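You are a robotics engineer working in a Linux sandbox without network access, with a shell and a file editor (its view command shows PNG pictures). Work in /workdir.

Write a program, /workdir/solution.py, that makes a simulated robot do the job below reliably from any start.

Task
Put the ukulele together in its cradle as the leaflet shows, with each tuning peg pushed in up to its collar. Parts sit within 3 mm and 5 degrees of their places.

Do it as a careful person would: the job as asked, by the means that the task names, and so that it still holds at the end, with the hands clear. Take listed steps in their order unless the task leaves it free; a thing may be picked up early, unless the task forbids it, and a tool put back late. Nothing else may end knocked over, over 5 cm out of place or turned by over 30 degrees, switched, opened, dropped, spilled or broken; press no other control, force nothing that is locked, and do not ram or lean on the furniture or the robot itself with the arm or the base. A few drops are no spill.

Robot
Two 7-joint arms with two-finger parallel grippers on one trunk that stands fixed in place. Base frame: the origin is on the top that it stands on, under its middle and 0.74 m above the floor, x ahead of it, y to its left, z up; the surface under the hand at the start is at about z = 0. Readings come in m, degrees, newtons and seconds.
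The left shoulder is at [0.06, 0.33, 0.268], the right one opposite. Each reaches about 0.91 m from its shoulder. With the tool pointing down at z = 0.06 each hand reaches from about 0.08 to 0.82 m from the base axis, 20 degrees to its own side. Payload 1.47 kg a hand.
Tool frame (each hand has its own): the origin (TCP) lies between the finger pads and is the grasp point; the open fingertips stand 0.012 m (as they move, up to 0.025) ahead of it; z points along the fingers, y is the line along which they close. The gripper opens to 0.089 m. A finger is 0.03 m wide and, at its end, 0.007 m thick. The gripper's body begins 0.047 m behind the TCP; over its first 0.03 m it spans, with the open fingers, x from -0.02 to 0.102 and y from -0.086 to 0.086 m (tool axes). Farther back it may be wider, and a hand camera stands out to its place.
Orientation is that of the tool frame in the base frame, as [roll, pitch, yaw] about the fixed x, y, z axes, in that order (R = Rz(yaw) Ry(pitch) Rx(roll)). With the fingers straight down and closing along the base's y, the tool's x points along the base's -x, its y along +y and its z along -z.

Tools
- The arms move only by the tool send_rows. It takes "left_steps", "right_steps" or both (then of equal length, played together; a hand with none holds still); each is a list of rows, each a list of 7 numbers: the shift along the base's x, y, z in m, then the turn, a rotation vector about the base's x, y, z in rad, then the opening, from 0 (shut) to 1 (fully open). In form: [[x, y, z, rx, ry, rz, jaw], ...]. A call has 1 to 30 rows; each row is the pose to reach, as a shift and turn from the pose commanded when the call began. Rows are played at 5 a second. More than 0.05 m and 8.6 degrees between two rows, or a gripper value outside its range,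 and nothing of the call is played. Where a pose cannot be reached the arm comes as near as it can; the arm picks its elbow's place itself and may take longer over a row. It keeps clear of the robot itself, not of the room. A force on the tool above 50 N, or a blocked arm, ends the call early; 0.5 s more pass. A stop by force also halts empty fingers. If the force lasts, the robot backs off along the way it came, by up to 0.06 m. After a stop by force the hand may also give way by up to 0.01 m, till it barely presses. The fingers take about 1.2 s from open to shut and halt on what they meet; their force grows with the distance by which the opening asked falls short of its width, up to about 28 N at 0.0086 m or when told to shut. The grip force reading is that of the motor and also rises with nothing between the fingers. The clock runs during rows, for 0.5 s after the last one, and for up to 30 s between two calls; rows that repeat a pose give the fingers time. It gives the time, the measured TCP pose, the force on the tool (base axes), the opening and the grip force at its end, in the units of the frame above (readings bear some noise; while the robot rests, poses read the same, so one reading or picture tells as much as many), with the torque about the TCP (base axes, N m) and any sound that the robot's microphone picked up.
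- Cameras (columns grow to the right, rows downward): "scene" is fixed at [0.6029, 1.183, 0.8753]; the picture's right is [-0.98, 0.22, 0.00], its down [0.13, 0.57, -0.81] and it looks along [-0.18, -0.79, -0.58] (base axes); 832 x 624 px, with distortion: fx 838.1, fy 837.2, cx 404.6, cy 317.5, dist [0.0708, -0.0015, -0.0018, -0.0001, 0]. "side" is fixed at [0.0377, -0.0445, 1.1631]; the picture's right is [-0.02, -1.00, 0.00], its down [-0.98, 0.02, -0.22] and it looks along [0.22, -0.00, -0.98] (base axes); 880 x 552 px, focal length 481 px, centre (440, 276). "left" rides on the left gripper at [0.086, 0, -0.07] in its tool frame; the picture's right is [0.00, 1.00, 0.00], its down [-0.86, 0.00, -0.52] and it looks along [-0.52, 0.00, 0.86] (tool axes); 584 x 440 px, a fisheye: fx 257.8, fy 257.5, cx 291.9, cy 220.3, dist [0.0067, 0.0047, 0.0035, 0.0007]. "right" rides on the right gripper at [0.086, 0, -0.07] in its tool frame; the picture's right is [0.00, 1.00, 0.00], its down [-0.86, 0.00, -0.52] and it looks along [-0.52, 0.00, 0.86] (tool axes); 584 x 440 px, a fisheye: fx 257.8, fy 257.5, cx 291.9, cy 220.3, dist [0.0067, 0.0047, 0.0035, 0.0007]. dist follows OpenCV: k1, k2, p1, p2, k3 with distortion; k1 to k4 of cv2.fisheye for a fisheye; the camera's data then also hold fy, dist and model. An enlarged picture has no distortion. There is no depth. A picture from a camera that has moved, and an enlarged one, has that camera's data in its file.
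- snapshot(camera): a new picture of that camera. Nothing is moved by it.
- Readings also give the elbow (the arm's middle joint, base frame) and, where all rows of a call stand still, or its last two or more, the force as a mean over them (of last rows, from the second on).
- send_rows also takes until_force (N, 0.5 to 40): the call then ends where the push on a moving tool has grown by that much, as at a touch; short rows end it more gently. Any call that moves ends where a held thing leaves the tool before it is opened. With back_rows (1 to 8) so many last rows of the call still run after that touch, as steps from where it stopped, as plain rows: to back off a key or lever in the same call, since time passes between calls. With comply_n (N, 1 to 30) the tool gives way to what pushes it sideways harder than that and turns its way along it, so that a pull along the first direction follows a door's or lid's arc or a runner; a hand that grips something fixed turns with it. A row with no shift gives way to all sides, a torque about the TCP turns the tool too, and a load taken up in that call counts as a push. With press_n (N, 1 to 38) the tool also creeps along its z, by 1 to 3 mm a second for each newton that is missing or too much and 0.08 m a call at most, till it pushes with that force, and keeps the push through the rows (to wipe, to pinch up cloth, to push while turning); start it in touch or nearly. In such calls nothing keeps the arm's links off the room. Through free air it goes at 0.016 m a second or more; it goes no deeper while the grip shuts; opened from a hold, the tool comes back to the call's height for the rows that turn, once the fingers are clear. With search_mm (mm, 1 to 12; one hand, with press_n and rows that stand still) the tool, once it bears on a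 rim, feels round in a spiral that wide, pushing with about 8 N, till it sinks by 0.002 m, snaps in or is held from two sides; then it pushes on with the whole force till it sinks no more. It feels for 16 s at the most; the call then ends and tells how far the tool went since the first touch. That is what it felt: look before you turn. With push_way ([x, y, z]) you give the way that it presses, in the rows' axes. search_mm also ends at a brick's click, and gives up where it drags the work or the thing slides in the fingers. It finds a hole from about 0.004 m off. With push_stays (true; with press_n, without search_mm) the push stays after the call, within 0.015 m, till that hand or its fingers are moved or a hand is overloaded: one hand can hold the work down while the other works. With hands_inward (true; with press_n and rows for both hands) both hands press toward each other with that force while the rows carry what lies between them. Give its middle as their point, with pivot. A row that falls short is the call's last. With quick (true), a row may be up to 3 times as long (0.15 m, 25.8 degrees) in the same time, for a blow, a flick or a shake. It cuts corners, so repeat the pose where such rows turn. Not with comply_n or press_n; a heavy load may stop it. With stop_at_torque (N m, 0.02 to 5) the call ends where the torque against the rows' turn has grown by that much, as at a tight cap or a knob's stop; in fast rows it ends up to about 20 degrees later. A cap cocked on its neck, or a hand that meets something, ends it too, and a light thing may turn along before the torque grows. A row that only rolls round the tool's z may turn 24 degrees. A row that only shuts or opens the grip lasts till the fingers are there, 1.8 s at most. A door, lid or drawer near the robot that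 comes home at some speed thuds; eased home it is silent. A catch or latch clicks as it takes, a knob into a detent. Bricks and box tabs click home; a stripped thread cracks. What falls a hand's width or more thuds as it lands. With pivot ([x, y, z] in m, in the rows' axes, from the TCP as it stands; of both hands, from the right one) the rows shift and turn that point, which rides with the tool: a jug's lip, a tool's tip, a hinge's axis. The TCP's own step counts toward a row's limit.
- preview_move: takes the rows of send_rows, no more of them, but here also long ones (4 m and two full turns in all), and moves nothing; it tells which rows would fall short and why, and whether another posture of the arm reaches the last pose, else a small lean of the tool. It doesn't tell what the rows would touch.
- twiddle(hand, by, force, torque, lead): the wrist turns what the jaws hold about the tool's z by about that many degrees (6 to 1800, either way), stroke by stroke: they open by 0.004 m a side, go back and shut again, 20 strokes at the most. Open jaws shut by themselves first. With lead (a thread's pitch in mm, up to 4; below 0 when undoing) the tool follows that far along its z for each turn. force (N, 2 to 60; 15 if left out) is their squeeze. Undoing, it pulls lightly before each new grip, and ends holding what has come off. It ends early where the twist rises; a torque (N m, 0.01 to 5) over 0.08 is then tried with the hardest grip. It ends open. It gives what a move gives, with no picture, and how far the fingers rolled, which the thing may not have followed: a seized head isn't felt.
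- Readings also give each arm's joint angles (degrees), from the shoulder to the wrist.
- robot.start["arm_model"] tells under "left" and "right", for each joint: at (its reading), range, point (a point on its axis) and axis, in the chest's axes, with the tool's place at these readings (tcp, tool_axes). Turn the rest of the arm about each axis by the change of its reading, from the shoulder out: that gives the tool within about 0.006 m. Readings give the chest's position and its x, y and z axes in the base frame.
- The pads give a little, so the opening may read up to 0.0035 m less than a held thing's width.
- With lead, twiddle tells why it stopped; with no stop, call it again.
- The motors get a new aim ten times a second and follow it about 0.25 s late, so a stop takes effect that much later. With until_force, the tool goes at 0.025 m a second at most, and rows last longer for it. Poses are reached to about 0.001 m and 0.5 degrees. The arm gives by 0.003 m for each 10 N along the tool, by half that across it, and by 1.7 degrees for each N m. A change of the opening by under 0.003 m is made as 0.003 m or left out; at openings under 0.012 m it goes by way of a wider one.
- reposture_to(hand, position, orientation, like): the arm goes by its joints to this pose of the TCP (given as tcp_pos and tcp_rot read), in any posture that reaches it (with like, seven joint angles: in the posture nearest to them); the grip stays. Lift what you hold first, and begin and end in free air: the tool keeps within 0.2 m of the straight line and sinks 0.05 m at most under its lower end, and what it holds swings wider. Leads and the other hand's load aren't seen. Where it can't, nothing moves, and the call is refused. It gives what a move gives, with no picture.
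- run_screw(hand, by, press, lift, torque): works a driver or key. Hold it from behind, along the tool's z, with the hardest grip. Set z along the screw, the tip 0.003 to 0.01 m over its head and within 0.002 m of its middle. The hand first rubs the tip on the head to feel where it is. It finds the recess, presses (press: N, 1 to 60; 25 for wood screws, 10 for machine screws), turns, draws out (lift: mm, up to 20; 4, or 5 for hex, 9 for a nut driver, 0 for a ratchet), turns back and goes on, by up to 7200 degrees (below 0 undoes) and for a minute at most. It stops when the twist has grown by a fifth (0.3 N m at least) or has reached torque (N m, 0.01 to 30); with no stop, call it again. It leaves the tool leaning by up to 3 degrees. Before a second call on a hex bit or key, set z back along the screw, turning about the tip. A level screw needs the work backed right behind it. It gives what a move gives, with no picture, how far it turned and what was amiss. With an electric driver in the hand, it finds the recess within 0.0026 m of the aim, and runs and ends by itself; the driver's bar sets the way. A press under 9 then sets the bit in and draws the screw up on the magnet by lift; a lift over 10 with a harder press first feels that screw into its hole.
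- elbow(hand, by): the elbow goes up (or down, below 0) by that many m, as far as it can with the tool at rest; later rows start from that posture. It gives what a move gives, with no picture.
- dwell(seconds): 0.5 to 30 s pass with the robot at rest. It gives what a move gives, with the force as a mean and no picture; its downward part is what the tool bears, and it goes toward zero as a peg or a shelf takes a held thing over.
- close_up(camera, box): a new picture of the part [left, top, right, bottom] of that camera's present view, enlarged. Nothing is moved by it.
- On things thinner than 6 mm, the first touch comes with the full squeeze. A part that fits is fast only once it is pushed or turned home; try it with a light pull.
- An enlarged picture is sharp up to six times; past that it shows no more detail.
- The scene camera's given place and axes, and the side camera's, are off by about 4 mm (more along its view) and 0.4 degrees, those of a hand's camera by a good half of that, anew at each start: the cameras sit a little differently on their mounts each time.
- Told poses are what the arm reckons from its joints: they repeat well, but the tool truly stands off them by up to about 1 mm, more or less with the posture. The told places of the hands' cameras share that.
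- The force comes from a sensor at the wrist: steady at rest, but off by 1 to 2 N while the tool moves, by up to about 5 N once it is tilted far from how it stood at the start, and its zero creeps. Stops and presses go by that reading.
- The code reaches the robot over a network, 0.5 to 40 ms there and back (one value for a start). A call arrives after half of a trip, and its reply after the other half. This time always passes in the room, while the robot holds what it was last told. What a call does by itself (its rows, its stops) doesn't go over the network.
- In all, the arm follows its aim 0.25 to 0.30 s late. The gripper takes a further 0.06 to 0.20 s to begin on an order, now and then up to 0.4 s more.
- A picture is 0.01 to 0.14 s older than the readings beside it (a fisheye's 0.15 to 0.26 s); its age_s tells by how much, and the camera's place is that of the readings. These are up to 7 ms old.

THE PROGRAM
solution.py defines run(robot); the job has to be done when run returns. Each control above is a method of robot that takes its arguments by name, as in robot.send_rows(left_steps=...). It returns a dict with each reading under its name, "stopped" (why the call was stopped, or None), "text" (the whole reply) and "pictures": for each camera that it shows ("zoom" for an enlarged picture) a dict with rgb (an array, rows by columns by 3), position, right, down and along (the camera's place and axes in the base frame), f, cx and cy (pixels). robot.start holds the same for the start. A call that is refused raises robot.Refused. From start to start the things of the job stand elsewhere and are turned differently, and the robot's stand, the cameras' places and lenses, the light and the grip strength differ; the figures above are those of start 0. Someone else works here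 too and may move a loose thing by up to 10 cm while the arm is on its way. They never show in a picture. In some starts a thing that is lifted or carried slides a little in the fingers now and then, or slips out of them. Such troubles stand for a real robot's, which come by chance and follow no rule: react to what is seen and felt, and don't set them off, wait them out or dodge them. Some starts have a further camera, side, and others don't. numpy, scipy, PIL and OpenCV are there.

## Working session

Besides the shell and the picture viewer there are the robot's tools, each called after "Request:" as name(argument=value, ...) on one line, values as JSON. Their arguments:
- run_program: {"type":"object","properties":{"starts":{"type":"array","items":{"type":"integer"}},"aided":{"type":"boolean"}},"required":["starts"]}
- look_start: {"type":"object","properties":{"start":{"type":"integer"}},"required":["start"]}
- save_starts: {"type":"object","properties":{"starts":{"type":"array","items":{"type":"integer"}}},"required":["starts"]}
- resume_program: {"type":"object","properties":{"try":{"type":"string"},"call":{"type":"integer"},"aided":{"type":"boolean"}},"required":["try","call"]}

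Start 0 reads:
clock: 0.0
left_tcp_pos: [0.4623, 0.0294, 0.3093]
left_tcp_rot: [180.0, 0.1, -179.9]
left_wrist_force: [0.0, 0.0, 0.0]
left_moment: [0.0, 0.0, 0.0]
left_opening: 0.0888
left_grasp_force: 0.1
left_joint angles: [26.4, 4.5, 10.9, 98.4, -0.9, 77.2, -142.5]
left_elbow: [0.1219, 0.2881, 0.556]
right_tcp_pos: [0.4568, -0.4726, 0.2827]
right_tcp_rot: [179.9, 0.2, -180.0]
right_wrist_force: [0.0, 0.0, 0.0]
right_moment: [0.0, 0.0, 0.0]
right_opening: 0.0888
right_grasp_force: 0.1
right_joint angles: [-67.7, -15.5, 42.9, 119.5, 11.2, 72.2, 150.7]
right_elbow: [0.0769, -0.278, 0.5608]
chest position: [-0.0, -0.0001, 0.2681]
chest axes: [[1.0, 0.0004, 0.0], [-0.0004, 1.0, 0.0], [0.0, 0.0, 1.0]]
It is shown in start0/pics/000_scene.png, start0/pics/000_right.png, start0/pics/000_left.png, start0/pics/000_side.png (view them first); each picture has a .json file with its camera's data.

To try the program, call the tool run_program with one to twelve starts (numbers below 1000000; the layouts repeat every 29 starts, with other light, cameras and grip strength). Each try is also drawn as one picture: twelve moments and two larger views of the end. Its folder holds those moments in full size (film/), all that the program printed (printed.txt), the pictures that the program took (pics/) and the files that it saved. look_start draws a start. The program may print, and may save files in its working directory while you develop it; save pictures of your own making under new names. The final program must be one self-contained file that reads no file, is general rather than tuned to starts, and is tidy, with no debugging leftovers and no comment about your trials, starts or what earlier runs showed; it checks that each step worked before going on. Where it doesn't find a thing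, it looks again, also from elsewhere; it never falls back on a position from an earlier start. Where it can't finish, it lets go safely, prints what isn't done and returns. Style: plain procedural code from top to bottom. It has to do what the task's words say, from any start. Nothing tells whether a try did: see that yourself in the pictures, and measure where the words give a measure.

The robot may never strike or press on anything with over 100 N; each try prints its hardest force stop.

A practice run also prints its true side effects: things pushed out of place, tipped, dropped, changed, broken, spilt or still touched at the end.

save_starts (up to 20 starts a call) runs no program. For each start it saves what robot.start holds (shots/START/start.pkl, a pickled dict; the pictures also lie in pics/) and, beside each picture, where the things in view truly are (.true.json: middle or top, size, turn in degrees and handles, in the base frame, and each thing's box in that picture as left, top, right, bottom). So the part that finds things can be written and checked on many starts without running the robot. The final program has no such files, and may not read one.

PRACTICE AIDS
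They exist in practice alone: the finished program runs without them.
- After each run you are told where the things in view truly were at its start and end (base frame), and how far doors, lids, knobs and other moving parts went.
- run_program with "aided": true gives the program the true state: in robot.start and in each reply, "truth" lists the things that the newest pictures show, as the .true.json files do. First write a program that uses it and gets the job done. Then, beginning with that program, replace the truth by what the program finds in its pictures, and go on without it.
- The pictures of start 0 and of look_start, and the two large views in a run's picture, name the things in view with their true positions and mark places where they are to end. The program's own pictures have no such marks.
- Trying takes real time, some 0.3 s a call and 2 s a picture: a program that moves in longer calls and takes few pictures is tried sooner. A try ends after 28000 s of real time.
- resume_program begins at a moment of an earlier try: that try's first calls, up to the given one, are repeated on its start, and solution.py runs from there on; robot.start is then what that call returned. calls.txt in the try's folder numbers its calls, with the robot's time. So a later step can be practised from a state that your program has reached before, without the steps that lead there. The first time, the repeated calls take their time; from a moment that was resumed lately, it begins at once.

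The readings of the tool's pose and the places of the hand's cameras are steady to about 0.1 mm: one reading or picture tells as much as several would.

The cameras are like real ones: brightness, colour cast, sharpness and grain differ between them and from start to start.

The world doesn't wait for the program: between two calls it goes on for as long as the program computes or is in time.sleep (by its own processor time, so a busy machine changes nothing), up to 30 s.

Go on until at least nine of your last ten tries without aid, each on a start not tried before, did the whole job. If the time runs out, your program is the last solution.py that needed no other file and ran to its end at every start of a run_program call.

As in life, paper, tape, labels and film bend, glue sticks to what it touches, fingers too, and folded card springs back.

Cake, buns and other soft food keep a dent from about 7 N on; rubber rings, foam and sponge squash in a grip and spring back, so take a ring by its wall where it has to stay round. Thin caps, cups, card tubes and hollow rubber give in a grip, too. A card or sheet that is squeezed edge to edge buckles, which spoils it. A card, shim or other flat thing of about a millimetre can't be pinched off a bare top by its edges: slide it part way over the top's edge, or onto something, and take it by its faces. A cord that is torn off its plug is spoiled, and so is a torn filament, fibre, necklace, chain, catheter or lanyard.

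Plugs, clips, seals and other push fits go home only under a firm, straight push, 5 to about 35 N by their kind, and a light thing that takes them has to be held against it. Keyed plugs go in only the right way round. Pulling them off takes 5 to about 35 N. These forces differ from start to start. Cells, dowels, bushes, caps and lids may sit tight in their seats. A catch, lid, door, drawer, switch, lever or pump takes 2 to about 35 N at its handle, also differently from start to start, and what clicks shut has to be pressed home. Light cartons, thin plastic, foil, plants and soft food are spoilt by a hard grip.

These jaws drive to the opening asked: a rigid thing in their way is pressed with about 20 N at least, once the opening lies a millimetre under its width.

```bash
cd /workdir; ls -laR . | head -50; cat start0/pics/*.json; nproc; python3 -c "import cv2, scipy, numpy; print(cv2.__version__, scipy.__version__, numpy.__version__)"
```

```text
.:
total 16
drwxr-xr-x  4 agent agent 4096 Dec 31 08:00 .
drwxr-xr-x 22 root  root  4096 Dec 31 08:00 ..
drwxr-xr-x  2 agent agent 4096 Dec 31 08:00 pics
drwxr-xr-x  3 agent agent 4096 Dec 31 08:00 start0

./pics:
total 8
drwxr-xr-x 2 agent agent 4096 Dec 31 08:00 .
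drwxr-xr-x 4 agent agent 4096 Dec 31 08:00 ..

./start0:
total 12
drwxr-xr-x 3 agent agent 4096 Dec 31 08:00 .
drwxr-xr-x 4 agent agent 4096 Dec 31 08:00 ..
drwxr-xr-x 2 agent agent 4096 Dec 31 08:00 pics

./start0/pics:
total 1772
drwxr-xr-x 2 agent agent   4096 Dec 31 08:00 .
drwxr-xr-x 3 agent agent   4096 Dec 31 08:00 ..
-rw-r--r-- 1 agent agent    268 Jan  1  1970 000_left.json
-rw-r--r-- 1 agent agent 336046 Jan  1  1970 000_left.png
-rw-r--r-- 1 agent agent    271 Jan  1  1970 000_right.json
-rw-r--r-- 1 agent agent 317671 Jan  1  1970 000_right.png
-rw-r--r-- 1 agent agent    277 Jan  1  1970 000_scene.json
-rw-r--r-- 1 agent agent 587387 Jan  1  1970 000_scene.png
-rw-r--r-- 1 agent agent    200 Jan  1  1970 000_side.json
-rw-r--r-- 1 agent agent 537879 Jan  1  1970 000_side.png
{"position": [0.376, 0.0286, 0.3793], "right": [-0.001, 1.0, 0.0008], "down": [0.8553, 0.0004, 0.5182], "along": [0.5182, 0.0012, -0.8553], "f": 257.8, "cx": 291.9, "cy": 220.3, "fy": 257.5, "dist": [0.0067, 0.0047, 0.0035, 0.0007], "model": "fisheye", "age_s": 0.226}{"position": [0.3704, -0.4734, 0.3529], "right": [0.0013, 1.0, 0.0022], "down": [0.8544, -0.0023, 0.5196], "along": [0.5196, 0.0012, -0.8544], "f": 257.8, "cx": 291.9, "cy": 220.3, "fy": 257.5, "dist": [0.0067, 0.0047, 0.0035, 0.0007], "model": "fisheye", "age_s": 0.206}{"position": [0.6029, 1.183, 0.8753], "right": [-0.9761, 0.2172, 0.0], "down": [0.1267, 0.5695, -0.8122], "along": [-0.1764, -0.7928, -0.5834], "f": 838.1, "cx": 404.6, "cy": 317.5, "fy": 837.2, "dist": [0.0708, -0.0015, -0.0018, -0.0001, 0], "model": "radial", "age_s": 0.054}{"position": [0.0377, -0.0445, 1.1631], "right": [-0.0167, -0.9999, 0.0], "down": [-0.9755, 0.0163, -0.2194], "along": [0.2194, -0.0037, -0.9756], "f": 480.7, "cx": 440.0, "cy": 276.0, "age_s":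 0.052}2
4.12.0 1.16.1 2.3.5
```

View /workdir/start0/pics/000_scene.png

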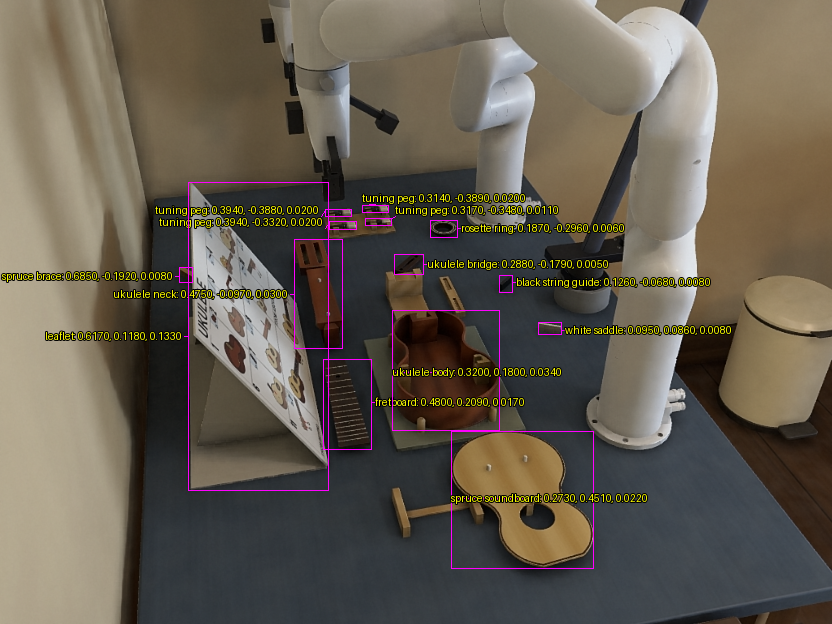

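View /workdir/start0/pics/000_side.png

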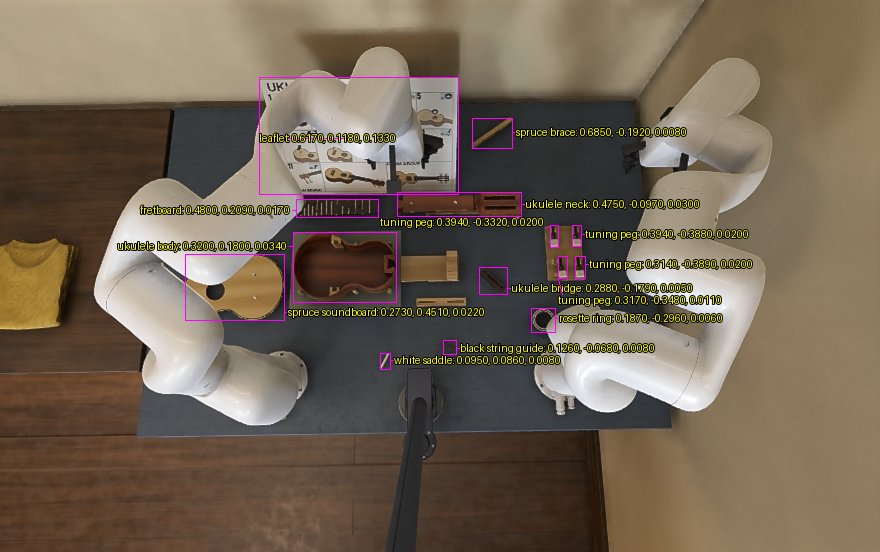

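View /workdir/start0/pics/000_left.png

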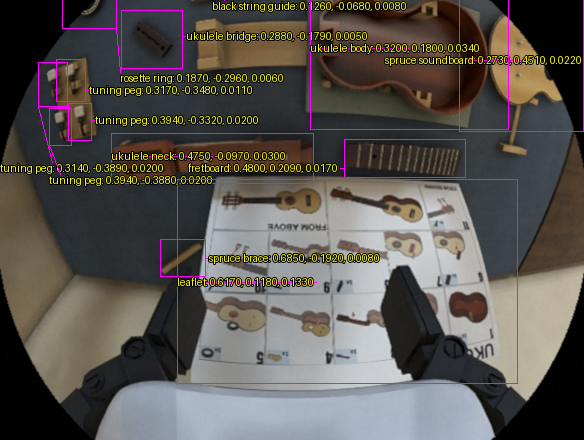

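View /workdir/start0/pics/000_right.png

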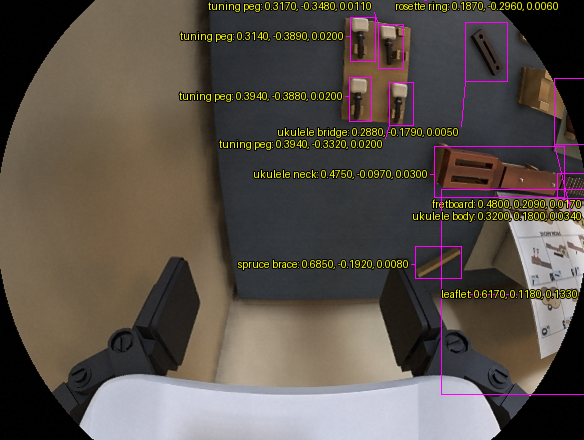

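Request:
save_starts(starts=[0,1,2,3,4,5,6,7,8,9,10,11,12,13,14])

```text
shots/0: start.pkl, pics/000_scene.true.json, pics/000_right.true.json, pics/000_left.true.json, pics/000_side.true.json
shots/1: start.pkl, pics/000_scene.true.json, pics/000_right.true.json, pics/000_left.true.json, pics/000_side.true.json
shots/2: start.pkl, pics/000_scene.true.json, pics/000_right.true.json, pics/000_left.true.json, pics/000_side.true.json
shots/3: start.pkl, pics/000_scene.true.json, pics/000_right.true.json, pics/000_left.true.json, pics/000_side.true.json
shots/4: start.pkl, pics/000_scene.true.json, pics/000_right.true.json, pics/000_left.true.json, pics/000_side.true.json
shots/5: start.pkl, pics/000_scene.true.json, pics/000_right.true.json, pics/000_left.true.json, pics/000_side.true.json
shots/6: start.pkl, pics/000_scene.true.json, pics/000_right.true.json, pics/000_left.true.json, pics/000_side.true.json
shots/7: start.pkl, pics/000_scene.true.json, pics/000_right.true.json, pics/000_left.true.json, pics/000_side.true.json
shots/8: start.pkl, pics/000_scene.true.json, pics/000_right.true.json, pics/000_left.true.json, pics/000_side.true.json
shots/9: start.pkl, pics/000_scene.true.json, pics/000_right.true.json, pics/000_left.true.json, pics/000_side.true.json
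shots/10: start.pkl, pics/000_scene.true.json, pics/000_right.true.json, pics/000_left.true.json, pics/000_side.true.json
shots/11: start.pkl, pics/000_scene.true.json, pics/000_right.true.json, pics/000_left.true.json, pics/000_side.true.json
shots/12: start.pkl, pics/000_scene.true.json, pics/000_right.true.json, pics/000_left.true.json, pics/000_side.true.json
shots/13: start.pkl, pics/000_scene.true.json, pics/000_right.true.json, pics/000_left.true.json, pics/000_side.true.json
shots/14: start.pkl, pics/000_scene.true.json, pics/000_right.true.json, pics/000_left.true.json, pics/000_side.true.json
```

Request:
save_starts(starts=[15,16,17,18,19,20,21,22,23,24,25,26,27,28])

```text
shots/15: start.pkl, pics/000_scene.true.json, pics/000_right.true.json, pics/000_left.true.json, pics/000_side.true.json
shots/16: start.pkl, pics/000_scene.true.json, pics/000_right.true.json, pics/000_left.true.json, pics/000_side.true.json
shots/17: start.pkl, pics/000_scene.true.json, pics/000_right.true.json, pics/000_left.true.json, pics/000_side.true.json
shots/18: start.pkl, pics/000_scene.true.json, pics/000_right.true.json, pics/000_left.true.json, pics/000_side.true.json
shots/19: start.pkl, pics/000_scene.true.json, pics/000_right.true.json, pics/000_left.true.json, pics/000_side.true.json
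shots/20: start.pkl, pics/000_scene.true.json, pics/000_right.true.json, pics/000_left.true.json, pics/000_side.true.json
shots/21: start.pkl, pics/000_scene.true.json, pics/000_right.true.json, pics/000_left.true.json, pics/000_side.true.json
shots/22: start.pkl, pics/000_scene.true.json, pics/000_right.true.json, pics/000_left.true.json, pics/000_side.true.json
shots/23: start.pkl, pics/000_scene.true.json, pics/000_right.true.json, pics/000_left.true.json, pics/000_side.true.json
shots/24: start.pkl, pics/000_scene.true.json, pics/000_right.true.json, pics/000_left.true.json, pics/000_side.true.json
shots/25: start.pkl, pics/000_scene.true.json, pics/000_right.true.json, pics/000_left.true.json, pics/000_side.true.json
shots/26: start.pkl, pics/000_scene.true.json, pics/000_right.true.json, pics/000_left.true.json, pics/000_side.true.json
shots/27: start.pkl, pics/000_scene.true.json, pics/000_right.true.json, pics/000_left.true.json, pics/000_side.true.json
shots/28: start.pkl, pics/000_scene.true.json, pics/000_right.true.json, pics/000_left.true.json, pics/000_side.true.json
```

```bash
cd /workdir; ls . shots shots/0 shots/0/pics; cat shots/0/pics/000_scene.true.json; echo; python3 -c "
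import pickle
s=pickle.load(open('shots/0/start.pkl','rb'))
for k,v in s.items():
    if k!='pictures': print(k,v)
for k,v in s['pictures'].items(): print(k,{a:(b if a!='rgb' else b.shape) for a,b in v.items()})
"
```

```text
.:
pics
shots
start0

shots:
0
1
10
11
12
13
14
15
16
17
18
19
2
20
21
22
23
24
25
26
27
28
3
4
5
6
7
8
9

shots/0:
pics
start.pkl

shots/0/pics:
000_left.json
000_left.png
000_left.true.json
000_right.json
000_right.png
000_right.true.json
000_scene.json
000_scene.png
000_scene.true.json
000_side.json
000_side.png
000_side.true.json
{"time_s": 0.0, "things": [{"name": "spruce brace", "centre": [0.685, -0.192, 0.008], "size": [0.01, 0.128, 0.016], "yaw": -144.0, "tilt": 0, "foot_top_z": [0.0, 0.016], "box": [179, 267, 192, 282]}, {"name": "ukulele neck", "centre": [0.475, -0.097, 0.03], "size": [0.306, 0.056, 0.049], "yaw": -90.0, "tilt": 0, "foot_top_z": [0.006, 0.055], "box": [294, 239, 342, 348]}, {"name": "spruce soundboard", "centre": [0.273, 0.451, 0.022], "size": [0.24, 0.162, 0.019], "yaw": 96.0, "tilt": 0, "foot_top_z": [0.013, 0.032], "box": [451, 431, 593, 568]}, {"name": "rosette ring", "centre": [0.187, -0.296, 0.006], "size": [0.058, 0.058, 0.012], "yaw": 147.0, "tilt": 0, "foot_top_z": [0.0, 0.012], "box": [430, 220, 457, 237]}, {"name": "ukulele bridge", "centre": [0.288, -0.179, 0.005], "size": [0.024, 0.072, 0.009], "yaw": -45.0, "tilt": 0, "foot_top_z": [0.0, 0.009], "box": [394, 254, 423, 274]}, {"name": "fretboard", "centre": [0.48, 0.209, 0.017], "size": [0.202, 0.045, 0.006], "yaw": -90.0, "tilt": 0, "foot_top_z": [0.014, 0.02], "box": [323, 359, 371, 449]}, {"name": "white saddle", "centre": [0.095, 0.086, 0.008], "size": [0.004, 0.039, 0.016], "yaw": -119.0, "tilt": 0, "foot_top_z": [0.0, 0.016], "box": [538, 322, 561, 334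]}, {"name": "black string guide", "centre": [0.126, -0.068, 0.008], "size": [0.006, 0.036, 0.016], "yaw": 131.0, "tilt": 0, "foot_top_z": [0.0, 0.016], "box": [499, 275, 512, 292]}, {"name": "tuning peg", "centre": [0.317, -0.348, 0.011], "size": [0.021, 0.012, 0.054], "yaw": -85.0, "tilt": 93, "foot_top_z": [0.004, 0.018], "box": [365, 218, 391, 225]}, {"name": "tuning peg", "centre": [0.394, -0.332, 0.02], "size": [0.021, 0.012, 0.054], "yaw": -90.0, "tilt": 90, "foot_top_z": [0.014, 0.026], "box": [329, 221, 356, 229]}, {"name": "tuning peg", "centre": [0.314, -0.389, 0.02], "size": [0.021, 0.012, 0.054], "yaw": -87.0, "tilt": 90, "foot_top_z": [0.014, 0.026], "box": [362, 205, 388, 212]}, {"name": "tuning peg", "centre": [0.394, -0.388, 0.02], "size": [0.021, 0.012, 0.054], "yaw": -90.0, "tilt": 90, "foot_top_z": [0.014, 0.026], "box": [325, 209, 351, 216]}, {"name": "leaflet", "centre": [0.617, 0.118, 0.133], "size": [0.42, 0.193, 0.265], "yaw": -90.0, "tilt": 0, "foot_top_z": [0.0, 0.265], "box": [188, 182, 328, 490]}, {"name": "ukulele body", "centre": [0.32, 0.18, 0.034], "size": [0.24, 0.162, 0.052], "yaw": -90.0, "tilt": 0, "foot_top_z": [0.008, 0.06], "box": [392, 310, 499, 430]}]}
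stopped None
text clock: 0.0
left_tcp_pos: [0.4623, 0.0294, 0.3093]
left_tcp_rot: [180.0, 0.1, -179.9]
left_wrist_force: [0.0, 0.0, 0.0]
left_moment: [0.0, 0.0, 0.0]
left_opening: 0.0888
left_grasp_force: 0.1
left_joint angles: [26.4, 4.5, 10.9, 98.4, -0.9, 77.2, -142.5]
left_elbow: [0.1219, 0.2881, 0.556]
right_tcp_pos: [0.4568, -0.4726, 0.2827]
right_tcp_rot: [179.9, 0.2, -180.0]
right_wrist_force: [0.0, 0.0, 0.0]
right_moment: [0.0, 0.0, 0.0]
right_opening: 0.0888
right_grasp_force: 0.1
right_joint angles: [-67.7, -15.5, 42.9, 119.5, 11.2, 72.2, 150.7]
right_elbow: [0.0769, -0.278, 0.5608]
chest position: [-0.0, -0.0001, 0.2681]
chest axes: [[1.0, 0.0004, 0.0], [-0.0004, 1.0, 0.0], [0.0, 0.0, 1.0]]
clock 0.0
left_tcp_pos [0.4623, 0.0294, 0.3093]
left_tcp_rot [180.0, 0.1, -179.9]
left_wrist_force [0.0, 0.0, 0.0]
left_moment [0.0, 0.0, 0.0]
left_opening 0.0888
left_grasp_force 0.1
left_joint angles [26.4, 4.5, 10.9, 98.4, -0.9, 77.2, -142.5]
left_elbow [0.1219, 0.2881, 0.556]
right_tcp_pos [0.4568, -0.4726, 0.2827]
right_tcp_rot [179.9, 0.2, -180.0]
right_wrist_force [0.0, 0.0, 0.0]
right_moment [0.0, 0.0, 0.0]
right_opening 0.0888
right_grasp_force 0.1
right_joint angles [-67.7, -15.5, 42.9, 119.5, 11.2, 72.2, 150.7]
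right_elbow [0.0769, -0.278, 0.5608]
chest position [-0.0, -0.0001, 0.2681]
chest axes [[1.0, 0.0004, 0.0], [-0.0004, 1.0, 0.0], [0.0, 0.0, 1.0]]
arm_model {'left': {'at': [26.36, 4.46, 10.93, 98.38, -0.87, 77.17, -142.46], 'range': [[-175.0, 175.0], [-116.0, 118.0], [-175.0, 175.0], [-3.0, 181.0], [-175.0, 175.0], [-95.0, 178.0], [-175.0, 175.0]], 'point': [[0.06, 0.33, 0.0], [0.06, 0.33, 0.0], [0.0804, 0.3199, 0.2921], [0.122, 0.2882, 0.2881], [0.4015, 0.0756, 0.2881], [0.4015, 0.0756, 0.2881], [0.462, 0.0293, 0.1912]], 'axis': [[0.0, 0.0, -1.0], [0.444, 0.896, 0.0], [-0.0696, 0.0345, -0.997], [0.6053, 0.7959, -0.0147], [-0.7744, 0.593, 0.2208], [0.608, 0.7939, 0.0001], [-0.0012, 0.0008, 1.0]], 'slides': [False, False, False, False, False, False, False], 'tcp': [0.4622, 0.0292, 0.0414], 'tool_axes': [[-1.0, -0.0017, -0.0012], [-0.0017, 1.0, -0.0008], [0.0012, -0.0008, -1.0]]}, 'right': {'at': [-67.72, -15.54, 42.93, 119.47, 11.18, 72.22, 150.72], 'range': [[-175.0, 175.0], [-116.0, 118.0], [-175.0, 175.0], [-3.0, 181.0], [-175.0, 175.0], [-95.0, 178.0], [-175.0, 175.0]], 'point': [[0.06, -0.33, 0.0], [0.06, -0.33, 0.0], [0.0302, -0.2574, 0.2823], [0.0774, -0.2781, 0.2926], [0.3895, -0.4358, 0.2612], [0.3895, -0.4358, 0.2612], [0.4561, -0.4729, 0.1644]], 'axis': [[0.0, 0.0, 1.0], [0.9254, 0.3791, 0.0], [-0.1015, 0.2479, 0.9635], [0.4288, 0.8848, -0.1824], [0.8315, -0.4655, -0.3033], [0.4891, 0.8722, 0.0023], [0.0031, 0.0009, -1.0]], 'slides': [False, False, False, False, False, False, False], 'tcp': [0.4566, -0.4728, 0.0146], 'tool_axes': [[-1.0, 0.0002, -0.0031], [0.0002, 1.0, 0.0009], [0.0031, 0.0009, -1.0]]}}
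scene {'position': array([0.6029, 1.183 , 0.8753]), 'right': array([-0.9761,  0.2172,  0.    ]), 'down': array([ 0.1267,  0.5695, -0.8122]), 'along': array([-0.1764, -0.7928, -0.5834]), 'f': 838.1, 'cx': 404.6, 'cy': 317.5, 'fy': 837.2, 'dist': array([ 0.0708, -0.0015, -0.0018, -0.0001,  0.    ]), 'model': 'radial', 'age_s': 0.054, 'rgb': (624, 832, 3)}
right {'position': array([ 0.3704, -0.4734,  0.3529]), 'right': array([0.0013, 1.    , 0.0022]), 'down': array([ 0.8544, -0.0023,  0.5196]), 'along': array([ 0.5196,  0.0012, -0.8544]), 'f': 257.8, 'cx': 291.9, 'cy': 220.3, 'fy': 257.5, 'dist': array([0.0067, 0.0047, 0.0035, 0.0007]), 'model': 'fisheye', 'age_s': 0.206, 'rgb': (440, 584, 3)}
left {'position': array([0.376 , 0.0286, 0.3793]), 'right': array([-1.e-03,  1.e+00,  8.e-04]), 'down': array([8.553e-01, 4.000e-04, 5.182e-01]), 'along': array([ 0.5182,  0.0012, -0.8553]), 'f': 257.8, 'cx': 291.9, 'cy': 220.3, 'fy': 257.5, 'dist': array([0.0067, 0.0047, 0.0035, 0.0007]), 'model': 'fisheye', 'age_s': 0.226, 'rgb': (440, 584, 3)}
side {'position': array([ 0.0377, -0.0445,  1.1631]), 'right': array([-0.0167, -0.9999,  0.    ]), 'down': array([-0.9755,  0.0163, -0.2194]), 'along': array([ 0.2194, -0.0037, -0.9756]), 'f': 480.7, 'cx': 440.0, 'cy': 276.0, 'age_s': 0.052, 'rgb': (552, 880, 3)}
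```

```bash
cd /workdir; mkdir -p dev tmp; cat > dev/tab.py <<'E'
import json,glob,pickle
def truth(s):
    out={}
    for c in ['scene','side','left','right']:
        try: t=json.load(open(f'/workdir/shots/{s}/pics/000_{c}.true.json'))
        except Exception as e: continue
        for th in t['things']:
            out[(th['name'],tuple(th['centre']))]=th
    return list(out.values())
if __name__=='__main__':
    names={}
    for s in range(29):
        for th in truth(s):
            names.setdefault(th['name'],[]).append((s,th))
    for n,l in names.items():
        print(n, set(tuple(t['size']) for s,t in l), set(tuple(t['foot_top_z']) for s,t in l), set(k for s,t in l for k in t))
        print('  ',' | '.join(f"{s}:{t['centre'][0]:.3f},{t['centre'][1]:.3f},{t['yaw']:.0f}"+(f",t{t['tilt']},z{t['centre'][2]}" if t['tilt'] not in (0,90) else '') for s,t in l))
E
python3 dev/tab.py
python3 -c "
import pickle,numpy as np,cv2
ims=[]
for s in range(29):
    st=pickle.load(open(f'shots/{s}/start.pkl','rb'))
    p=st['pictures']
    print(s,list(p),st['left_tcp_pos'],st['right_tcp_pos'],p['scene']['position'],p['side']['position'] if 'side' in p else None, st['chest position'])
"
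```

```text
spruce brace {(0.01, 0.128, 0.016)} {(0.0, 0.016)} {'tilt', 'foot_top_z', 'size', 'box', 'centre', 'name', 'yaw'}
   0:0.685,-0.192,-144 | 1:0.120,-0.221,-90 | 2:0.138,0.059,-173 | 3:0.526,-0.372,-175 | 4:0.330,-0.467,104 | 5:0.173,-0.293,-6 | 6:0.320,-0.221,47 | 7:0.191,-0.218,3 | 8:0.228,-0.271,-90 | 9:0.178,-0.196,-46 | 10:0.171,-0.418,156 | 11:0.078,-0.197,174 | 12:0.368,-0.160,144 | 13:0.226,-0.133,-108 | 14:0.130,-0.103,-40 | 15:0.203,-0.204,90 | 16:0.168,-0.439,-24 | 17:0.234,-0.249,-150 | 18:0.194,-0.199,158 | 19:0.247,-0.197,-85 | 20:0.295,-0.190,71 | 21:0.282,-0.486,-38 | 22:0.238,-0.255,14 | 23:0.347,-0.180,-84 | 24:0.192,-0.417,121 | 25:0.414,-0.528,-134 | 26:0.179,-0.479,-82 | 27:0.024,-0.160,-173 | 28:0.368,-0.180,37
ukulele neck {(0.306, 0.056, 0.049)} {(0.006, 0.055), (-0.017, 0.056), (-0.003, 0.054), (0.0, 0.055), (0.0, 0.057), (-0.007, 0.05)} {'tilt', 'foot_top_z', 'size', 'box', 'centre', 'name', 'yaw'}
   0:0.475,-0.097,-90 | 1:0.425,-0.147,-90 | 2:0.475,-0.097,-90 | 3:0.475,-0.097,-90 | 4:0.475,-0.097,-90 | 5:0.479,-0.209,-90,t1,z0.025 | 6:0.425,-0.147,-90 | 7:0.475,-0.097,-90 | 8:0.425,-0.147,-90 | 9:0.475,-0.097,-90 | 10:0.383,0.060,178,t1,z0.021 | 11:0.475,-0.097,-90 | 12:0.475,-0.097,-90 | 13:0.475,-0.097,-90 | 14:0.475,-0.097,-90 | 15:0.475,-0.097,-90 | 16:0.475,-0.097,-90 | 17:0.475,-0.147,-90 | 18:0.437,-0.107,-70,t1,z0.028 | 19:0.475,-0.097,-90 | 20:0.245,-0.036,175,t10,z0.019 | 21:0.475,-0.097,-90 | 22:0.425,-0.147,-90 | 23:0.475,-0.097,-90 | 24:0.475,-0.147,-90 | 25:0.425,-0.147,-90 | 26:0.499,-0.216,-93,t2,z0.028 | 27:0.475,-0.097,-90 | 28:0.475,-0.097,-90
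spruce soundboard {(0.24, 0.162, 0.019)} {(-0.004, 0.04), (-0.004, 0.042), (-0.002, 0.038), (-0.001, 0.04), (-0.005, 0.045), (-0.005, 0.047), (-0.003, 0.043), (-0.003, 0.045), (-0.006, 0.048), (-0.004, 0.039), (-0.004, 0.041), (0.013, 0.032), (-0.001, 0.037), (-0.001, 0.041), (-0.003, 0.042), (-0.004, 0.038)} {'tilt', 'foot_top_z', 'size', 'box', 'centre', 'name', 'yaw'}
   0:0.273,0.451,96 | 1:0.327,0.442,-2,t8,z0.02 | 2:0.369,0.477,123 | 3:0.376,0.513,171,t7,z0.018 | 4:0.406,0.456,-12 | 5:0.405,0.465,160 | 6:0.300,0.442,16,t8,z0.02 | 7:0.272,0.461,-129 | 8:0.274,0.448,116,t6,z0.02 | 9:0.409,0.475,82 | 10:0.284,0.544,144,t7,z0.02 | 11:0.331,0.458,96 | 12:0.274,0.488,70,t6,z0.021 | 13:0.339,0.519,24,t6,z0.018 | 14:0.327,0.538,139,t7,z0.017 | 15:0.340,0.499,173,t8,z0.019 | 16:0.272,0.491,48,t10,z0.021 | 17:0.338,0.438,-72,t6,z0.021 | 18:0.409,0.462,-94 | 19:0.373,0.504,-100,t5,z0.018 | 20:0.370,0.416,28 | 21:0.411,0.488,146,t7,z0.021 | 22:0.348,0.468,-14,t6,z0.018 | 23:0.352,0.514,-143,t5,z0.019 | 24:0.309,0.440,-135,t7,z0.019 | 25:0.346,0.427,-18,t8,z0.02 | 26:0.354,0.428,-103,t7,z0.021 | 27:0.375,0.475,73 | 28:0.392,0.508,135,t5,z0.018
rosette ring {(0.058, 0.058, 0.012)} {(0.0, 0.012)} {'tilt', 'foot_top_z', 'size', 'box', 'centre', 'name', 'yaw'}
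   0:0.187,-0.296,147 | 1:0.287,-0.270,-9 | 2:0.344,-0.238,64 | 3:0.194,-0.392,-91 | 4:0.260,-0.173,-168 | 5:0.302,-0.219,175 | 6:0.530,-0.354,14 | 7:0.480,-0.307,46 | 8:0.072,-0.181,130 | 9:0.474,-0.423,9 | 10:0.568,-0.309,137 | 11:0.332,-0.222,-27 | 12:0.629,-0.320,-101 | 13:0.324,-0.220,122 | 14:0.195,-0.287,117 | 15:0.168,-0.331,-94 | 16:0.280,-0.236,-143 | 17:0.536,-0.488,-89 | 18:0.192,-0.453,146 | 19:0.357,-0.504,132 | 20:0.490,-0.372,100 | 21:0.375,-0.244,22 | 22:0.304,-0.557,-16 | 23:0.626,-0.287,-7 | 24:0.593,-0.271,54 | 25:0.533,-0.333,13 | 26:0.176,-0.327,-51 | 27:0.353,-0.230,-1 | 28:0.440,-0.473,150
ukulele bridge {(0.024, 0.072, 0.009)} {(0.0, 0.009)} {'tilt', 'foot_top_z', 'size', 'box', 'centre', 'name', 'yaw'}
   0:0.288,-0.179,-45 | 1:0.429,-0.336,-97 | 2:0.176,-0.231,-136 | 3:0.100,0.121,122 | 4:0.133,0.093,141 | 5:0.464,0.034,-69 | 6:0.020,-0.096,177 | 7:0.408,-0.041,9 | 8:0.325,-0.206,98 | 9:0.589,-0.279,-83 | 10:0.113,-0.166,-146 | 11:0.242,-0.136,118 | 12:0.524,0.148,-1 | 13:0.029,-0.101,-120 | 14:0.394,-0.187,-169 | 15:0.156,0.089,158 | 16:0.158,-0.211,159 | 17:0.092,-0.172,-9 | 18:0.332,-0.220,-172 | 19:0.141,-0.053,-109 | 20:0.451,-0.042,-124 | 21:0.070,-0.139,-174 | 22:0.322,-0.176,104 | 23:0.273,-0.274,101 | 24:0.285,-0.235,60 | 25:0.240,-0.228,45 | 26:0.166,-0.207,35 | 27:0.406,-0.037,12 | 28:0.196,-0.214,12
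fretboard {(0.202, 0.045, 0.006)} {(0.014, 0.02)} {'tilt', 'foot_top_z', 'size', 'box', 'centre', 'name', 'yaw'}
   0:0.480,0.209,-90 | 1:0.430,0.159,-90 | 2:0.480,0.209,-90 | 3:0.480,0.209,-90 | 4:0.480,0.209,-90 | 5:0.480,0.209,-90 | 6:0.430,0.159,-90 | 7:0.480,0.209,-90 | 8:0.428,0.151,-89 | 9:0.484,0.201,-91 | 10:0.480,0.259,-90 | 11:0.480,0.209,-90 | 12:0.478,0.209,-90 | 13:0.480,0.209,-90 | 14:0.480,0.209,-90 | 15:0.482,0.205,-91 | 16:0.480,0.209,-90 | 17:0.480,0.159,-90 | 18:0.480,0.209,-90 | 19:0.481,0.203,-93 | 20:0.430,0.159,-90 | 21:0.480,0.209,-90 | 22:0.430,0.159,-90 | 23:0.480,0.209,-90 | 24:0.478,0.158,-92 | 25:0.428,0.155,-92 | 26:0.477,0.157,-88 | 27:0.480,0.209,-90 | 28:0.478,0.205,-89
white saddle {(0.004, 0.039, 0.016)} {(0.008, 0.024), (0.0, 0.004), (0.0, 0.016), (0.0, 0.025)} {'tilt', 'foot_top_z', 'size', 'box', 'centre', 'name', 'yaw'}
   0:0.095,0.086,-119 | 1:0.149,0.122,-71 | 2:0.346,-0.022,89 | 3:0.086,-0.185,26 | 4:0.060,-0.216,-144 | 5:0.113,0.107,-42 | 6:0.105,0.115,177 | 7:0.097,0.040,30 | 8:0.218,-0.135,126 | 9:0.197,0.150,80 | 10:0.263,-0.128,-131 | 11:0.145,0.014,75 | 12:0.198,-0.002,114 | 13:0.103,0.085,-95 | 14:0.206,0.102,-69,t15,z0.012 | 15:0.383,-0.060,-168 | 16:0.080,0.095,69 | 17:0.364,-0.324,-47 | 18:0.146,0.156,-105 | 19:0.427,0.204,176 | 20:0.300,-0.293,-3 | 21:0.195,-0.045,-153 | 22:0.272,-0.060,-149 | 23:0.378,-0.275,65 | 24:0.112,0.101,-166 | 25:0.358,-0.092,-151 | 26:0.348,-0.217,69 | 27:0.367,0.012,166 | 28:0.410,-0.006,-10
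black string guide {(0.006, 0.036, 0.016)} {(0.0, 0.028), (0.0, 0.03), (0.008, 0.024), (0.0, 0.016)} {'tilt', 'foot_top_z', 'size', 'box', 'centre', 'name', 'yaw'}
   0:0.126,-0.068,131 | 1:0.161,-0.364,-43 | 2:0.153,0.177,1 | 3:0.378,-0.172,-15 | 4:0.124,-0.112,-35 | 5:0.143,0.051,-64 | 6:0.016,-0.201,-75 | 7:0.395,-0.174,-73 | 8:0.263,-0.031,-162 | 9:0.359,0.018,-87,t21,z0.014 | 10:0.179,0.215,-124 | 11:0.404,-0.151,45 | 12:0.535,-0.228,-15 | 13:0.392,-0.077,-45 | 14:0.160,0.019,58 | 15:0.343,-0.123,113 | 16:0.356,0.025,99,t26,z0.015 | 17:0.135,0.027,156 | 18:0.181,-0.066,-29 | 19:0.167,0.024,97 | 20:0.011,-0.088,118 | 21:0.365,-0.171,32 | 22:0.110,-0.250,49 | 23:0.249,-0.362,70 | 24:0.267,-0.336,1 | 25:0.359,-0.164,-148 | 26:0.400,-0.115,-152 | 27:0.153,0.019,-23 | 28:0.088,0.127,134
tuning peg {(0.021, 0.012, 0.054)} {(0.004, 0.018), (0.004, 0.027), (0.014, 0.026), (0.003, 0.026), (0.002, 0.028), (0.004, 0.025), (0.004, 0.026), (0.003, 0.019), (-0.002, 0.027), (0.001, 0.027), (-0.002, 0.026)} {'tilt', 'foot_top_z', 'size', 'box', 'centre', 'name', 'yaw'}
   0:0.317,-0.348,-85,t93,z0.011 | 0:0.394,-0.332,-90 | 0:0.314,-0.389,-87 | 0:0.394,-0.388,-90 | 1:0.266,-0.382,-87 | 1:0.344,-0.382,-90 | 1:0.264,-0.438,-90 | 1:0.344,-0.438,-90 | 2:0.314,-0.332,-90 | 2:0.394,-0.332,-90 | 2:0.314,-0.388,-90 | 2:0.386,-0.374,-89 | 3:0.320,-0.345,-89,t81,z0.012 | 3:0.393,-0.345,-87,t88,z0.014 | 3:0.314,-0.388,-90 | 3:0.394,-0.388,-90 | 4:0.314,-0.332,-90 | 4:0.394,-0.332,-90 | 4:0.314,-0.388,-90 | 4:0.394,-0.388,-90 | 5:0.314,-0.332,-90 | 5:0.394,-0.332,-90 | 5:0.322,-0.388,-94 | 5:0.394,-0.388,-90 | 6:0.264,-0.382,-90 | 6:0.342,-0.382,-92 | 6:0.264,-0.438,-90 | 6:0.342,-0.426,-83,t87,z0.015 | 7:0.314,-0.332,-90 | 7:0.394,-0.332,-90 | 7:0.320,-0.369,-89,t93,z0.011 | 7:0.394,-0.388,-90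 | 8:0.264,-0.382,-90 | 8:0.344,-0.382,-90 | 8:0.264,-0.438,-90 | 8:0.338,-0.426,-90 | 9:0.314,-0.332,-90 | 9:0.385,-0.346,-91,t89,z0.015 | 9:0.314,-0.388,-90 | 9:0.394,-0.388,-90 | 10:0.322,-0.295,-82,t93,z0.011 | 10:0.394,-0.282,-90 | 10:0.314,-0.338,-90 | 10:0.394,-0.338,-90 | 11:0.314,-0.332,-90 | 11:0.394,-0.332,-90 | 11:0.314,-0.388,-90 | 11:0.394,-0.388,-90 | 12:0.314,-0.332,-90 | 12:0.394,-0.332,-90 | 12:0.314,-0.388,-90 | 12:0.394,-0.388,-90 | 13:0.314,-0.332,-90 | 13:0.391,-0.352,-90,t93,z0.011 | 13:0.314,-0.388,-90 | 13:0.394,-0.388,-90 | 14:0.314,-0.332,-90 | 14:0.394,-0.332,-90 | 14:0.314,-0.388,-90 | 14:0.386,-0.372,-91,t93,z0.011 | 15:0.314,-0.332,-90 | 15:0.394,-0.332,-90 | 15:0.314,-0.388,-90 | 15:0.385,-0.366,-89,t93,z0.011 | 16:0.314,-0.332,-90 | 16:0.388,-0.350,-91,t93,z0.011 | 16:0.314,-0.388,-90 | 16:0.394,-0.388,-90 | 17:0.314,-0.382,-90 | 17:0.394,-0.382,-90 | 17:0.314,-0.438,-90 | 17:0.392,-0.421,-96,t93,z0.011 | 18:0.314,-0.332,-90 | 18:0.394,-0.332,-90 | 18:0.315,-0.374,-85,t85,z0.014 | 18:0.394,-0.388,-90 | 19:0.314,-0.332,-90 | 19:0.394,-0.332,-90 | 19:0.314,-0.388,-90 | 19:0.395,-0.361,-91,t93,z0.011 | 20:0.264,-0.382,-90 | 20:0.347,-0.402,-90,t93,z0.011 | 20:0.264,-0.438,-90 | 20:0.344,-0.438,-90 | 21:0.314,-0.332,-90 | 21:0.385,-0.334,-86 | 21:0.314,-0.388,-90 | 21:0.394,-0.388,-90 | 22:0.270,-0.383,-86 | 22:0.344,-0.382,-90 | 22:0.271,-0.424,-94,t81,z0.012 | 22:0.337,-0.421,-87,t93,z0.011 | 23:0.315,-0.350,-91,t93,z0.011 | 23:0.394,-0.332,-90 | 23:0.311,-0.387,-92 | 23:0.391,-0.388,-91 | 24:0.314,-0.382,-90 | 24:0.394,-0.382,-90 | 24:0.314,-0.438,-90 | 24:0.386,-0.424,-90 | 25:0.264,-0.382,-90 | 25:0.341,-0.382,-91 | 25:0.264,-0.438,-90 | 25:0.340,-0.422,-93,t93,z0.011 | 26:0.314,-0.382,-90 | 26:0.389,-0.394,-90 | 26:0.313,-0.423,-92 | 26:0.394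,-0.438,-90 | 27:0.321,-0.346,-92,t81,z0.012 | 27:0.394,-0.332,-90 | 27:0.314,-0.388,-90 | 27:0.394,-0.388,-90 | 28:0.314,-0.332,-90 | 28:0.394,-0.332,-90 | 28:0.305,-0.368,-89,t94,z0.011 | 28:0.394,-0.388,-90
leaflet {(0.42, 0.193, 0.265)} {(0.0, 0.265)} {'tilt', 'foot_top_z', 'size', 'box', 'centre', 'name', 'yaw'}
   0:0.617,0.118,-90 | 1:0.601,-0.002,-94 | 2:0.660,-0.032,-89 | 3:0.634,0.075,-88 | 4:0.635,0.081,-87 | 5:0.646,-0.024,-88 | 6:0.596,0.024,-85 | 7:0.658,0.012,-91 | 8:0.607,0.073,-88 | 9:0.644,0.075,-96 | 10:0.653,0.075,-90 | 11:0.640,0.081,-93 | 12:0.653,0.034,-89 | 13:0.654,-0.048,-90 | 14:0.650,-0.016,-94 | 15:0.637,0.071,-91 | 16:0.649,0.071,-88 | 17:0.644,-0.065,-86 | 18:0.667,0.084,-90 | 19:0.637,0.095,-92 | 20:0.613,-0.002,-90 | 21:0.661,0.072,-92 | 22:0.592,0.055,-90 | 23:0.630,0.044,-94 | 24:0.656,0.076,-93 | 25:0.571,0.009,-90 | 26:0.660,-0.036,-89 | 27:0.620,0.049,-90 | 28:0.659,0.040,-90
ukulele body {(0.24, 0.162, 0.052)} {(0.008, 0.06)} {'tilt', 'foot_top_z', 'size', 'box', 'centre', 'name', 'yaw'}
   0:0.320,0.180,-90 | 1:0.270,0.130,-90 | 2:0.320,0.180,-90 | 3:0.320,0.180,-90 | 4:0.320,0.180,-90 | 5:0.320,0.180,-90 | 6:0.270,0.130,-90 | 7:0.320,0.180,-90 | 8:0.270,0.130,-90 | 9:0.320,0.180,-90 | 10:0.320,0.230,-90 | 11:0.320,0.180,-90 | 12:0.320,0.180,-90 | 13:0.320,0.180,-90 | 14:0.320,0.180,-90 | 15:0.320,0.180,-90 | 16:0.320,0.180,-90 | 17:0.320,0.130,-90 | 18:0.320,0.180,-90 | 19:0.320,0.180,-90 | 20:0.270,0.130,-90 | 21:0.320,0.180,-90 | 22:0.270,0.130,-90 | 23:0.320,0.180,-90 | 24:0.320,0.130,-90 | 25:0.270,0.130,-90 | 26:0.320,0.130,-90 | 27:0.320,0.180,-90 | 28:0.320,0.180,-90
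0 ['scene', 'right', 'left', 'side'] [0.4623, 0.0294, 0.3093] [0.4568, -0.4726, 0.2827] [0.6029 1.183  0.8753] [ 0.0377 -0.0445  1.1631] [-0.0, -0.0001, 0.2681]
1 ['scene', 'right', 'left', 'side'] [0.3196, -0.0288, 0.365] [0.4315, -0.5028, 0.3177] [0.5461 0.7814 0.7791] [-0.0886 -0.0037  1.1826] [0.0, 0.0001, 0.268]
2 ['scene', 'right', 'left', 'side'] [0.3896, 0.0381, 0.2952] [0.3806, -0.2643, 0.307] [0.2947 0.8    0.9197] [-0.0565  0.042   1.5139] [0.0, 0.0, 0.2679]
3 ['scene', 'right', 'left', 'side'] [0.3869, -0.0595, 0.3001] [0.4034, -0.4978, 0.322] [0.41   1.1715 1.053 ] [-0.6202  1.2668  1.2951] [-0.0002, 0.0001, 0.2681]
4 ['scene', 'right', 'left', 'side'] [0.389, -0.0458, 0.2864] [0.3302, -0.4819, 0.2976] [0.1901 0.8948 0.7784] [-0.1224  0.3732  1.5059] [-0.0, 0.0, 0.2682]
5 ['scene', 'right', 'left', 'side'] [0.5194, -0.0026, 0.2881] [0.4102, -0.372, 0.3475] [0.6779 0.7169 0.8276] [-0.3292  0.9997  1.0487] [0.0001, -0.0001, 0.2679]
6 ['scene', 'right', 'left', 'side'] [0.4619, 0.0316, 0.2724] [0.3985, -0.432, 0.3439] [0.5393 0.8302 0.801 ] [-0.1507 -0.2623  1.4972] [0.0, 0.0001, 0.268]
7 ['scene', 'right', 'left', 'side'] [0.4632, -0.0023, 0.309] [0.4722, -0.4631, 0.3582] [0.4787 0.6995 1.0103] [-0.0962 -0.0859  1.2045] [-0.0, 0.0001, 0.2678]
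8 ['scene', 'right', 'left', 'side'] [0.4591, -0.0591, 0.2351] [0.3476, -0.5384, 0.3462] [-0.1029  0.0098  0.7822] [0.3626 0.8397 0.8444] [-0.0001, -0.0, 0.2683]
9 ['scene', 'right', 'left', 'side'] [0.4627, -0.0053, 0.2736] [0.3957, -0.3871, 0.2813] [0.0775 0.9212 0.7834] [0.5159 1.5447 1.2063] [0.0001, -0.0001, 0.2679]
10 ['scene', 'right', 'left', 'side'] [0.4582, -0.0653, 0.235] [0.3484, -0.4041, 0.3414] [-0.0988  0.0119  0.786 ] [0.655  0.9601 0.7066] [0.0, 0.0, 0.2681]
11 ['scene', 'right', 'left', 'side'] [0.4612, -0.0363, 0.26] [0.3449, -0.3641, 0.3625] [0.4753 0.9301 0.6935] [-1.2263  1.7579  0.7979] [0.0001, -0.0, 0.2678]
12 ['scene', 'right', 'left', 'side'] [0.4584, 0.0595, 0.2591] [0.458, -0.4825, 0.3197] [-0.0954  0.0148  0.7895] [0.2254 0.9494 0.7472] [0.0002, 0.0001, 0.2681]
13 ['scene', 'right', 'left', 'side'] [0.4631, -0.0024, 0.2974] [0.446, -0.3775, 0.3036] [0.6772 0.8005 0.8143] [-0.1294  0.0521  1.1687] [0.0001, -0.0, 0.2681]
14 ['scene', 'right', 'left', 'side'] [0.4628, 0.0216, 0.2561] [0.4795, -0.3934, 0.3137] [0.3033 1.5394 1.3253] [-0.1281  0.0374  1.1794] [0.0001, -0.0, 0.2683]
15 ['scene', 'right', 'left', 'side'] [0.389, -0.0471, 0.3159] [0.3642, -0.4843, 0.3456] [0.609  0.6064 0.9682] [-1.15    1.8159  0.6164] [0.0001, 0.0001, 0.268]
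16 ['scene', 'right', 'left', 'side'] [0.4628, -0.0118, 0.3413] [0.344, -0.4693, 0.3396] [0.6142 0.8131 0.7825] [-0.7146  1.2287  1.2093] [0.0001, -0.0001, 0.2681]
17 ['scene', 'right', 'left', 'side'] [0.4629, -0.0192, 0.2939] [0.3719, -0.5291, 0.3042] [0.6158 0.8552 0.8057] [-0.1049  0.0232  1.2102] [0.0002, -0.0, 0.268]
18 ['scene', 'right', 'left', 'side'] [0.4624, -0.0209, 0.2721] [0.271, -0.375, 0.3258] [0.1136 0.897  0.7616] [0.6049 1.4813 1.1778] [-0.0, 0.0, 0.2681]
19 ['scene', 'right', 'left', 'side'] [0.4621, -0.0216, 0.3306] [0.453, -0.4415, 0.3218] [0.3499 1.1691 1.0695] [-0.6744  1.1354  1.3158] [0.0, -0.0, 0.2681]
20 ['scene', 'right', 'left', 'side'] [0.3872, -0.0588, 0.3297] [0.3527, -0.5048, 0.365] [0.3303 0.7286 0.9052] [ 0.0368 -0.0838  1.1702] [-0.0001, -0.0002, 0.2679]
21 ['scene', 'right', 'left', 'side'] [0.3908, -0.0298, 0.3007] [0.3222, -0.4972, 0.3645] [-0.0974  0.0045  0.7862] [0.307  0.8586 0.8609] [-0.0, -0.0001, 0.2679]
22 ['scene', 'right', 'left', 'side'] [0.4545, -0.0861, 0.2601] [0.3986, -0.421, 0.2662] [-0.0984  0.0041  0.7853] [-0.2609  0.728   1.2933] [-0.0002, 0.0001, 0.2681]
23 ['scene', 'right', 'left', 'side'] [0.4624, -0.0252, 0.3371] [0.4353, -0.3873, 0.3054] [-0.0485  0.962   0.5948] [0.5414 0.9345 0.7799] [-0.0, -0.0, 0.2681]
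24 ['scene', 'right', 'left', 'side'] [0.4628, 0.0025, 0.351] [0.4003, -0.5109, 0.3524] [0.6436 0.7704 0.8088] [-0.0947 -0.0102  1.1695] [0.0001, 0.0, 0.2681]
25 ['scene', 'right', 'left', 'side'] [0.457, -0.0735, 0.235] [0.404, -0.4975, 0.3189] [-0.093   0.0048  0.7904] [0.393  0.7355 0.9271] [-0.0001, 0.0002, 0.268]
26 ['scene', 'right', 'left', 'side'] [0.5145, -0.0066, 0.2849] [0.3706, -0.4697, 0.3385] [0.4027 0.8624 0.8283] [0.0506 0.0629 1.2306] [0.0, -0.0001, 0.268]
27 ['scene', 'right', 'left', 'side'] [0.4623, 0.004, 0.308] [0.4648, -0.4589, 0.3374] [0.3856 0.8809 0.8843] [-0.1778  0.1461  1.5889] [-0.0001, -0.0002, 0.268]
28 ['scene', 'right', 'left', 'side'] [0.4626, -0.0126, 0.2641] [0.4069, -0.498, 0.3547] [ 0.228  -0.1365  1.2461] [-0.0693  0.9801  0.6237] [0.0, -0.0002, 0.2678]
```

```bash
cd /workdir; cat > solution.py <<'E'
import numpy as np, pickle
from scipy.spatial.transform import Rotation as Rot
from PIL import Image

def run(robot):
    st = robot.start
    cmd = {}
    for h in ('left','right'):
        cmd[h] = [np.array(st[h+'_tcp_pos'],float), Rot.from_euler('xyz', st[h+'_tcp_rot'], degrees=True).as_matrix(), 1.0]
    def move(h, p, R=None, jaw=None):
        p0,R0,j0 = cmd[h]
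        p=np.array(p,float)
        R = R0 if R is None else R
        jaw = j0 if jaw is None else jaw
        rv = Rot.from_matrix(R@R0.T).as_rotvec()
        n = int(max(np.linalg.norm(p-p0)/0.04, np.degrees(np.linalg.norm(rv))/8, 1))+1
        rows=[list((p-p0)*k/n)+list(rv*k/n)+[jaw] for k in range(1,n+1)]
        r = robot.send_rows(**{h+'_steps':rows})
        cmd[h]=[p,R,jaw]
        print(r['text']); print(list(r['pictures']))
        return r
    def down(yaw, pitch=0):
        return Rot.from_euler('z',yaw,degrees=True).as_matrix()@Rot.from_euler('y',pitch,degrees=True).as_matrix()@np.diag([-1.,1,-1])
    move('left',[0.46,0.118,0.26],down(0,-22))
    r=robot.snapshot(camera='left')
    print(r['text'])
    for i in range(3):
        for j in range(3):
            r=robot.close_up(camera='left',box=[110+i*115,70+j*85,110+i*115+140,70+j*85+105])
            print(r['text'], {k:(v if k!='rgb' else v.shape) for k,v in r['pictures']['zoom'].items()})
E
```

```text
(no output)
```

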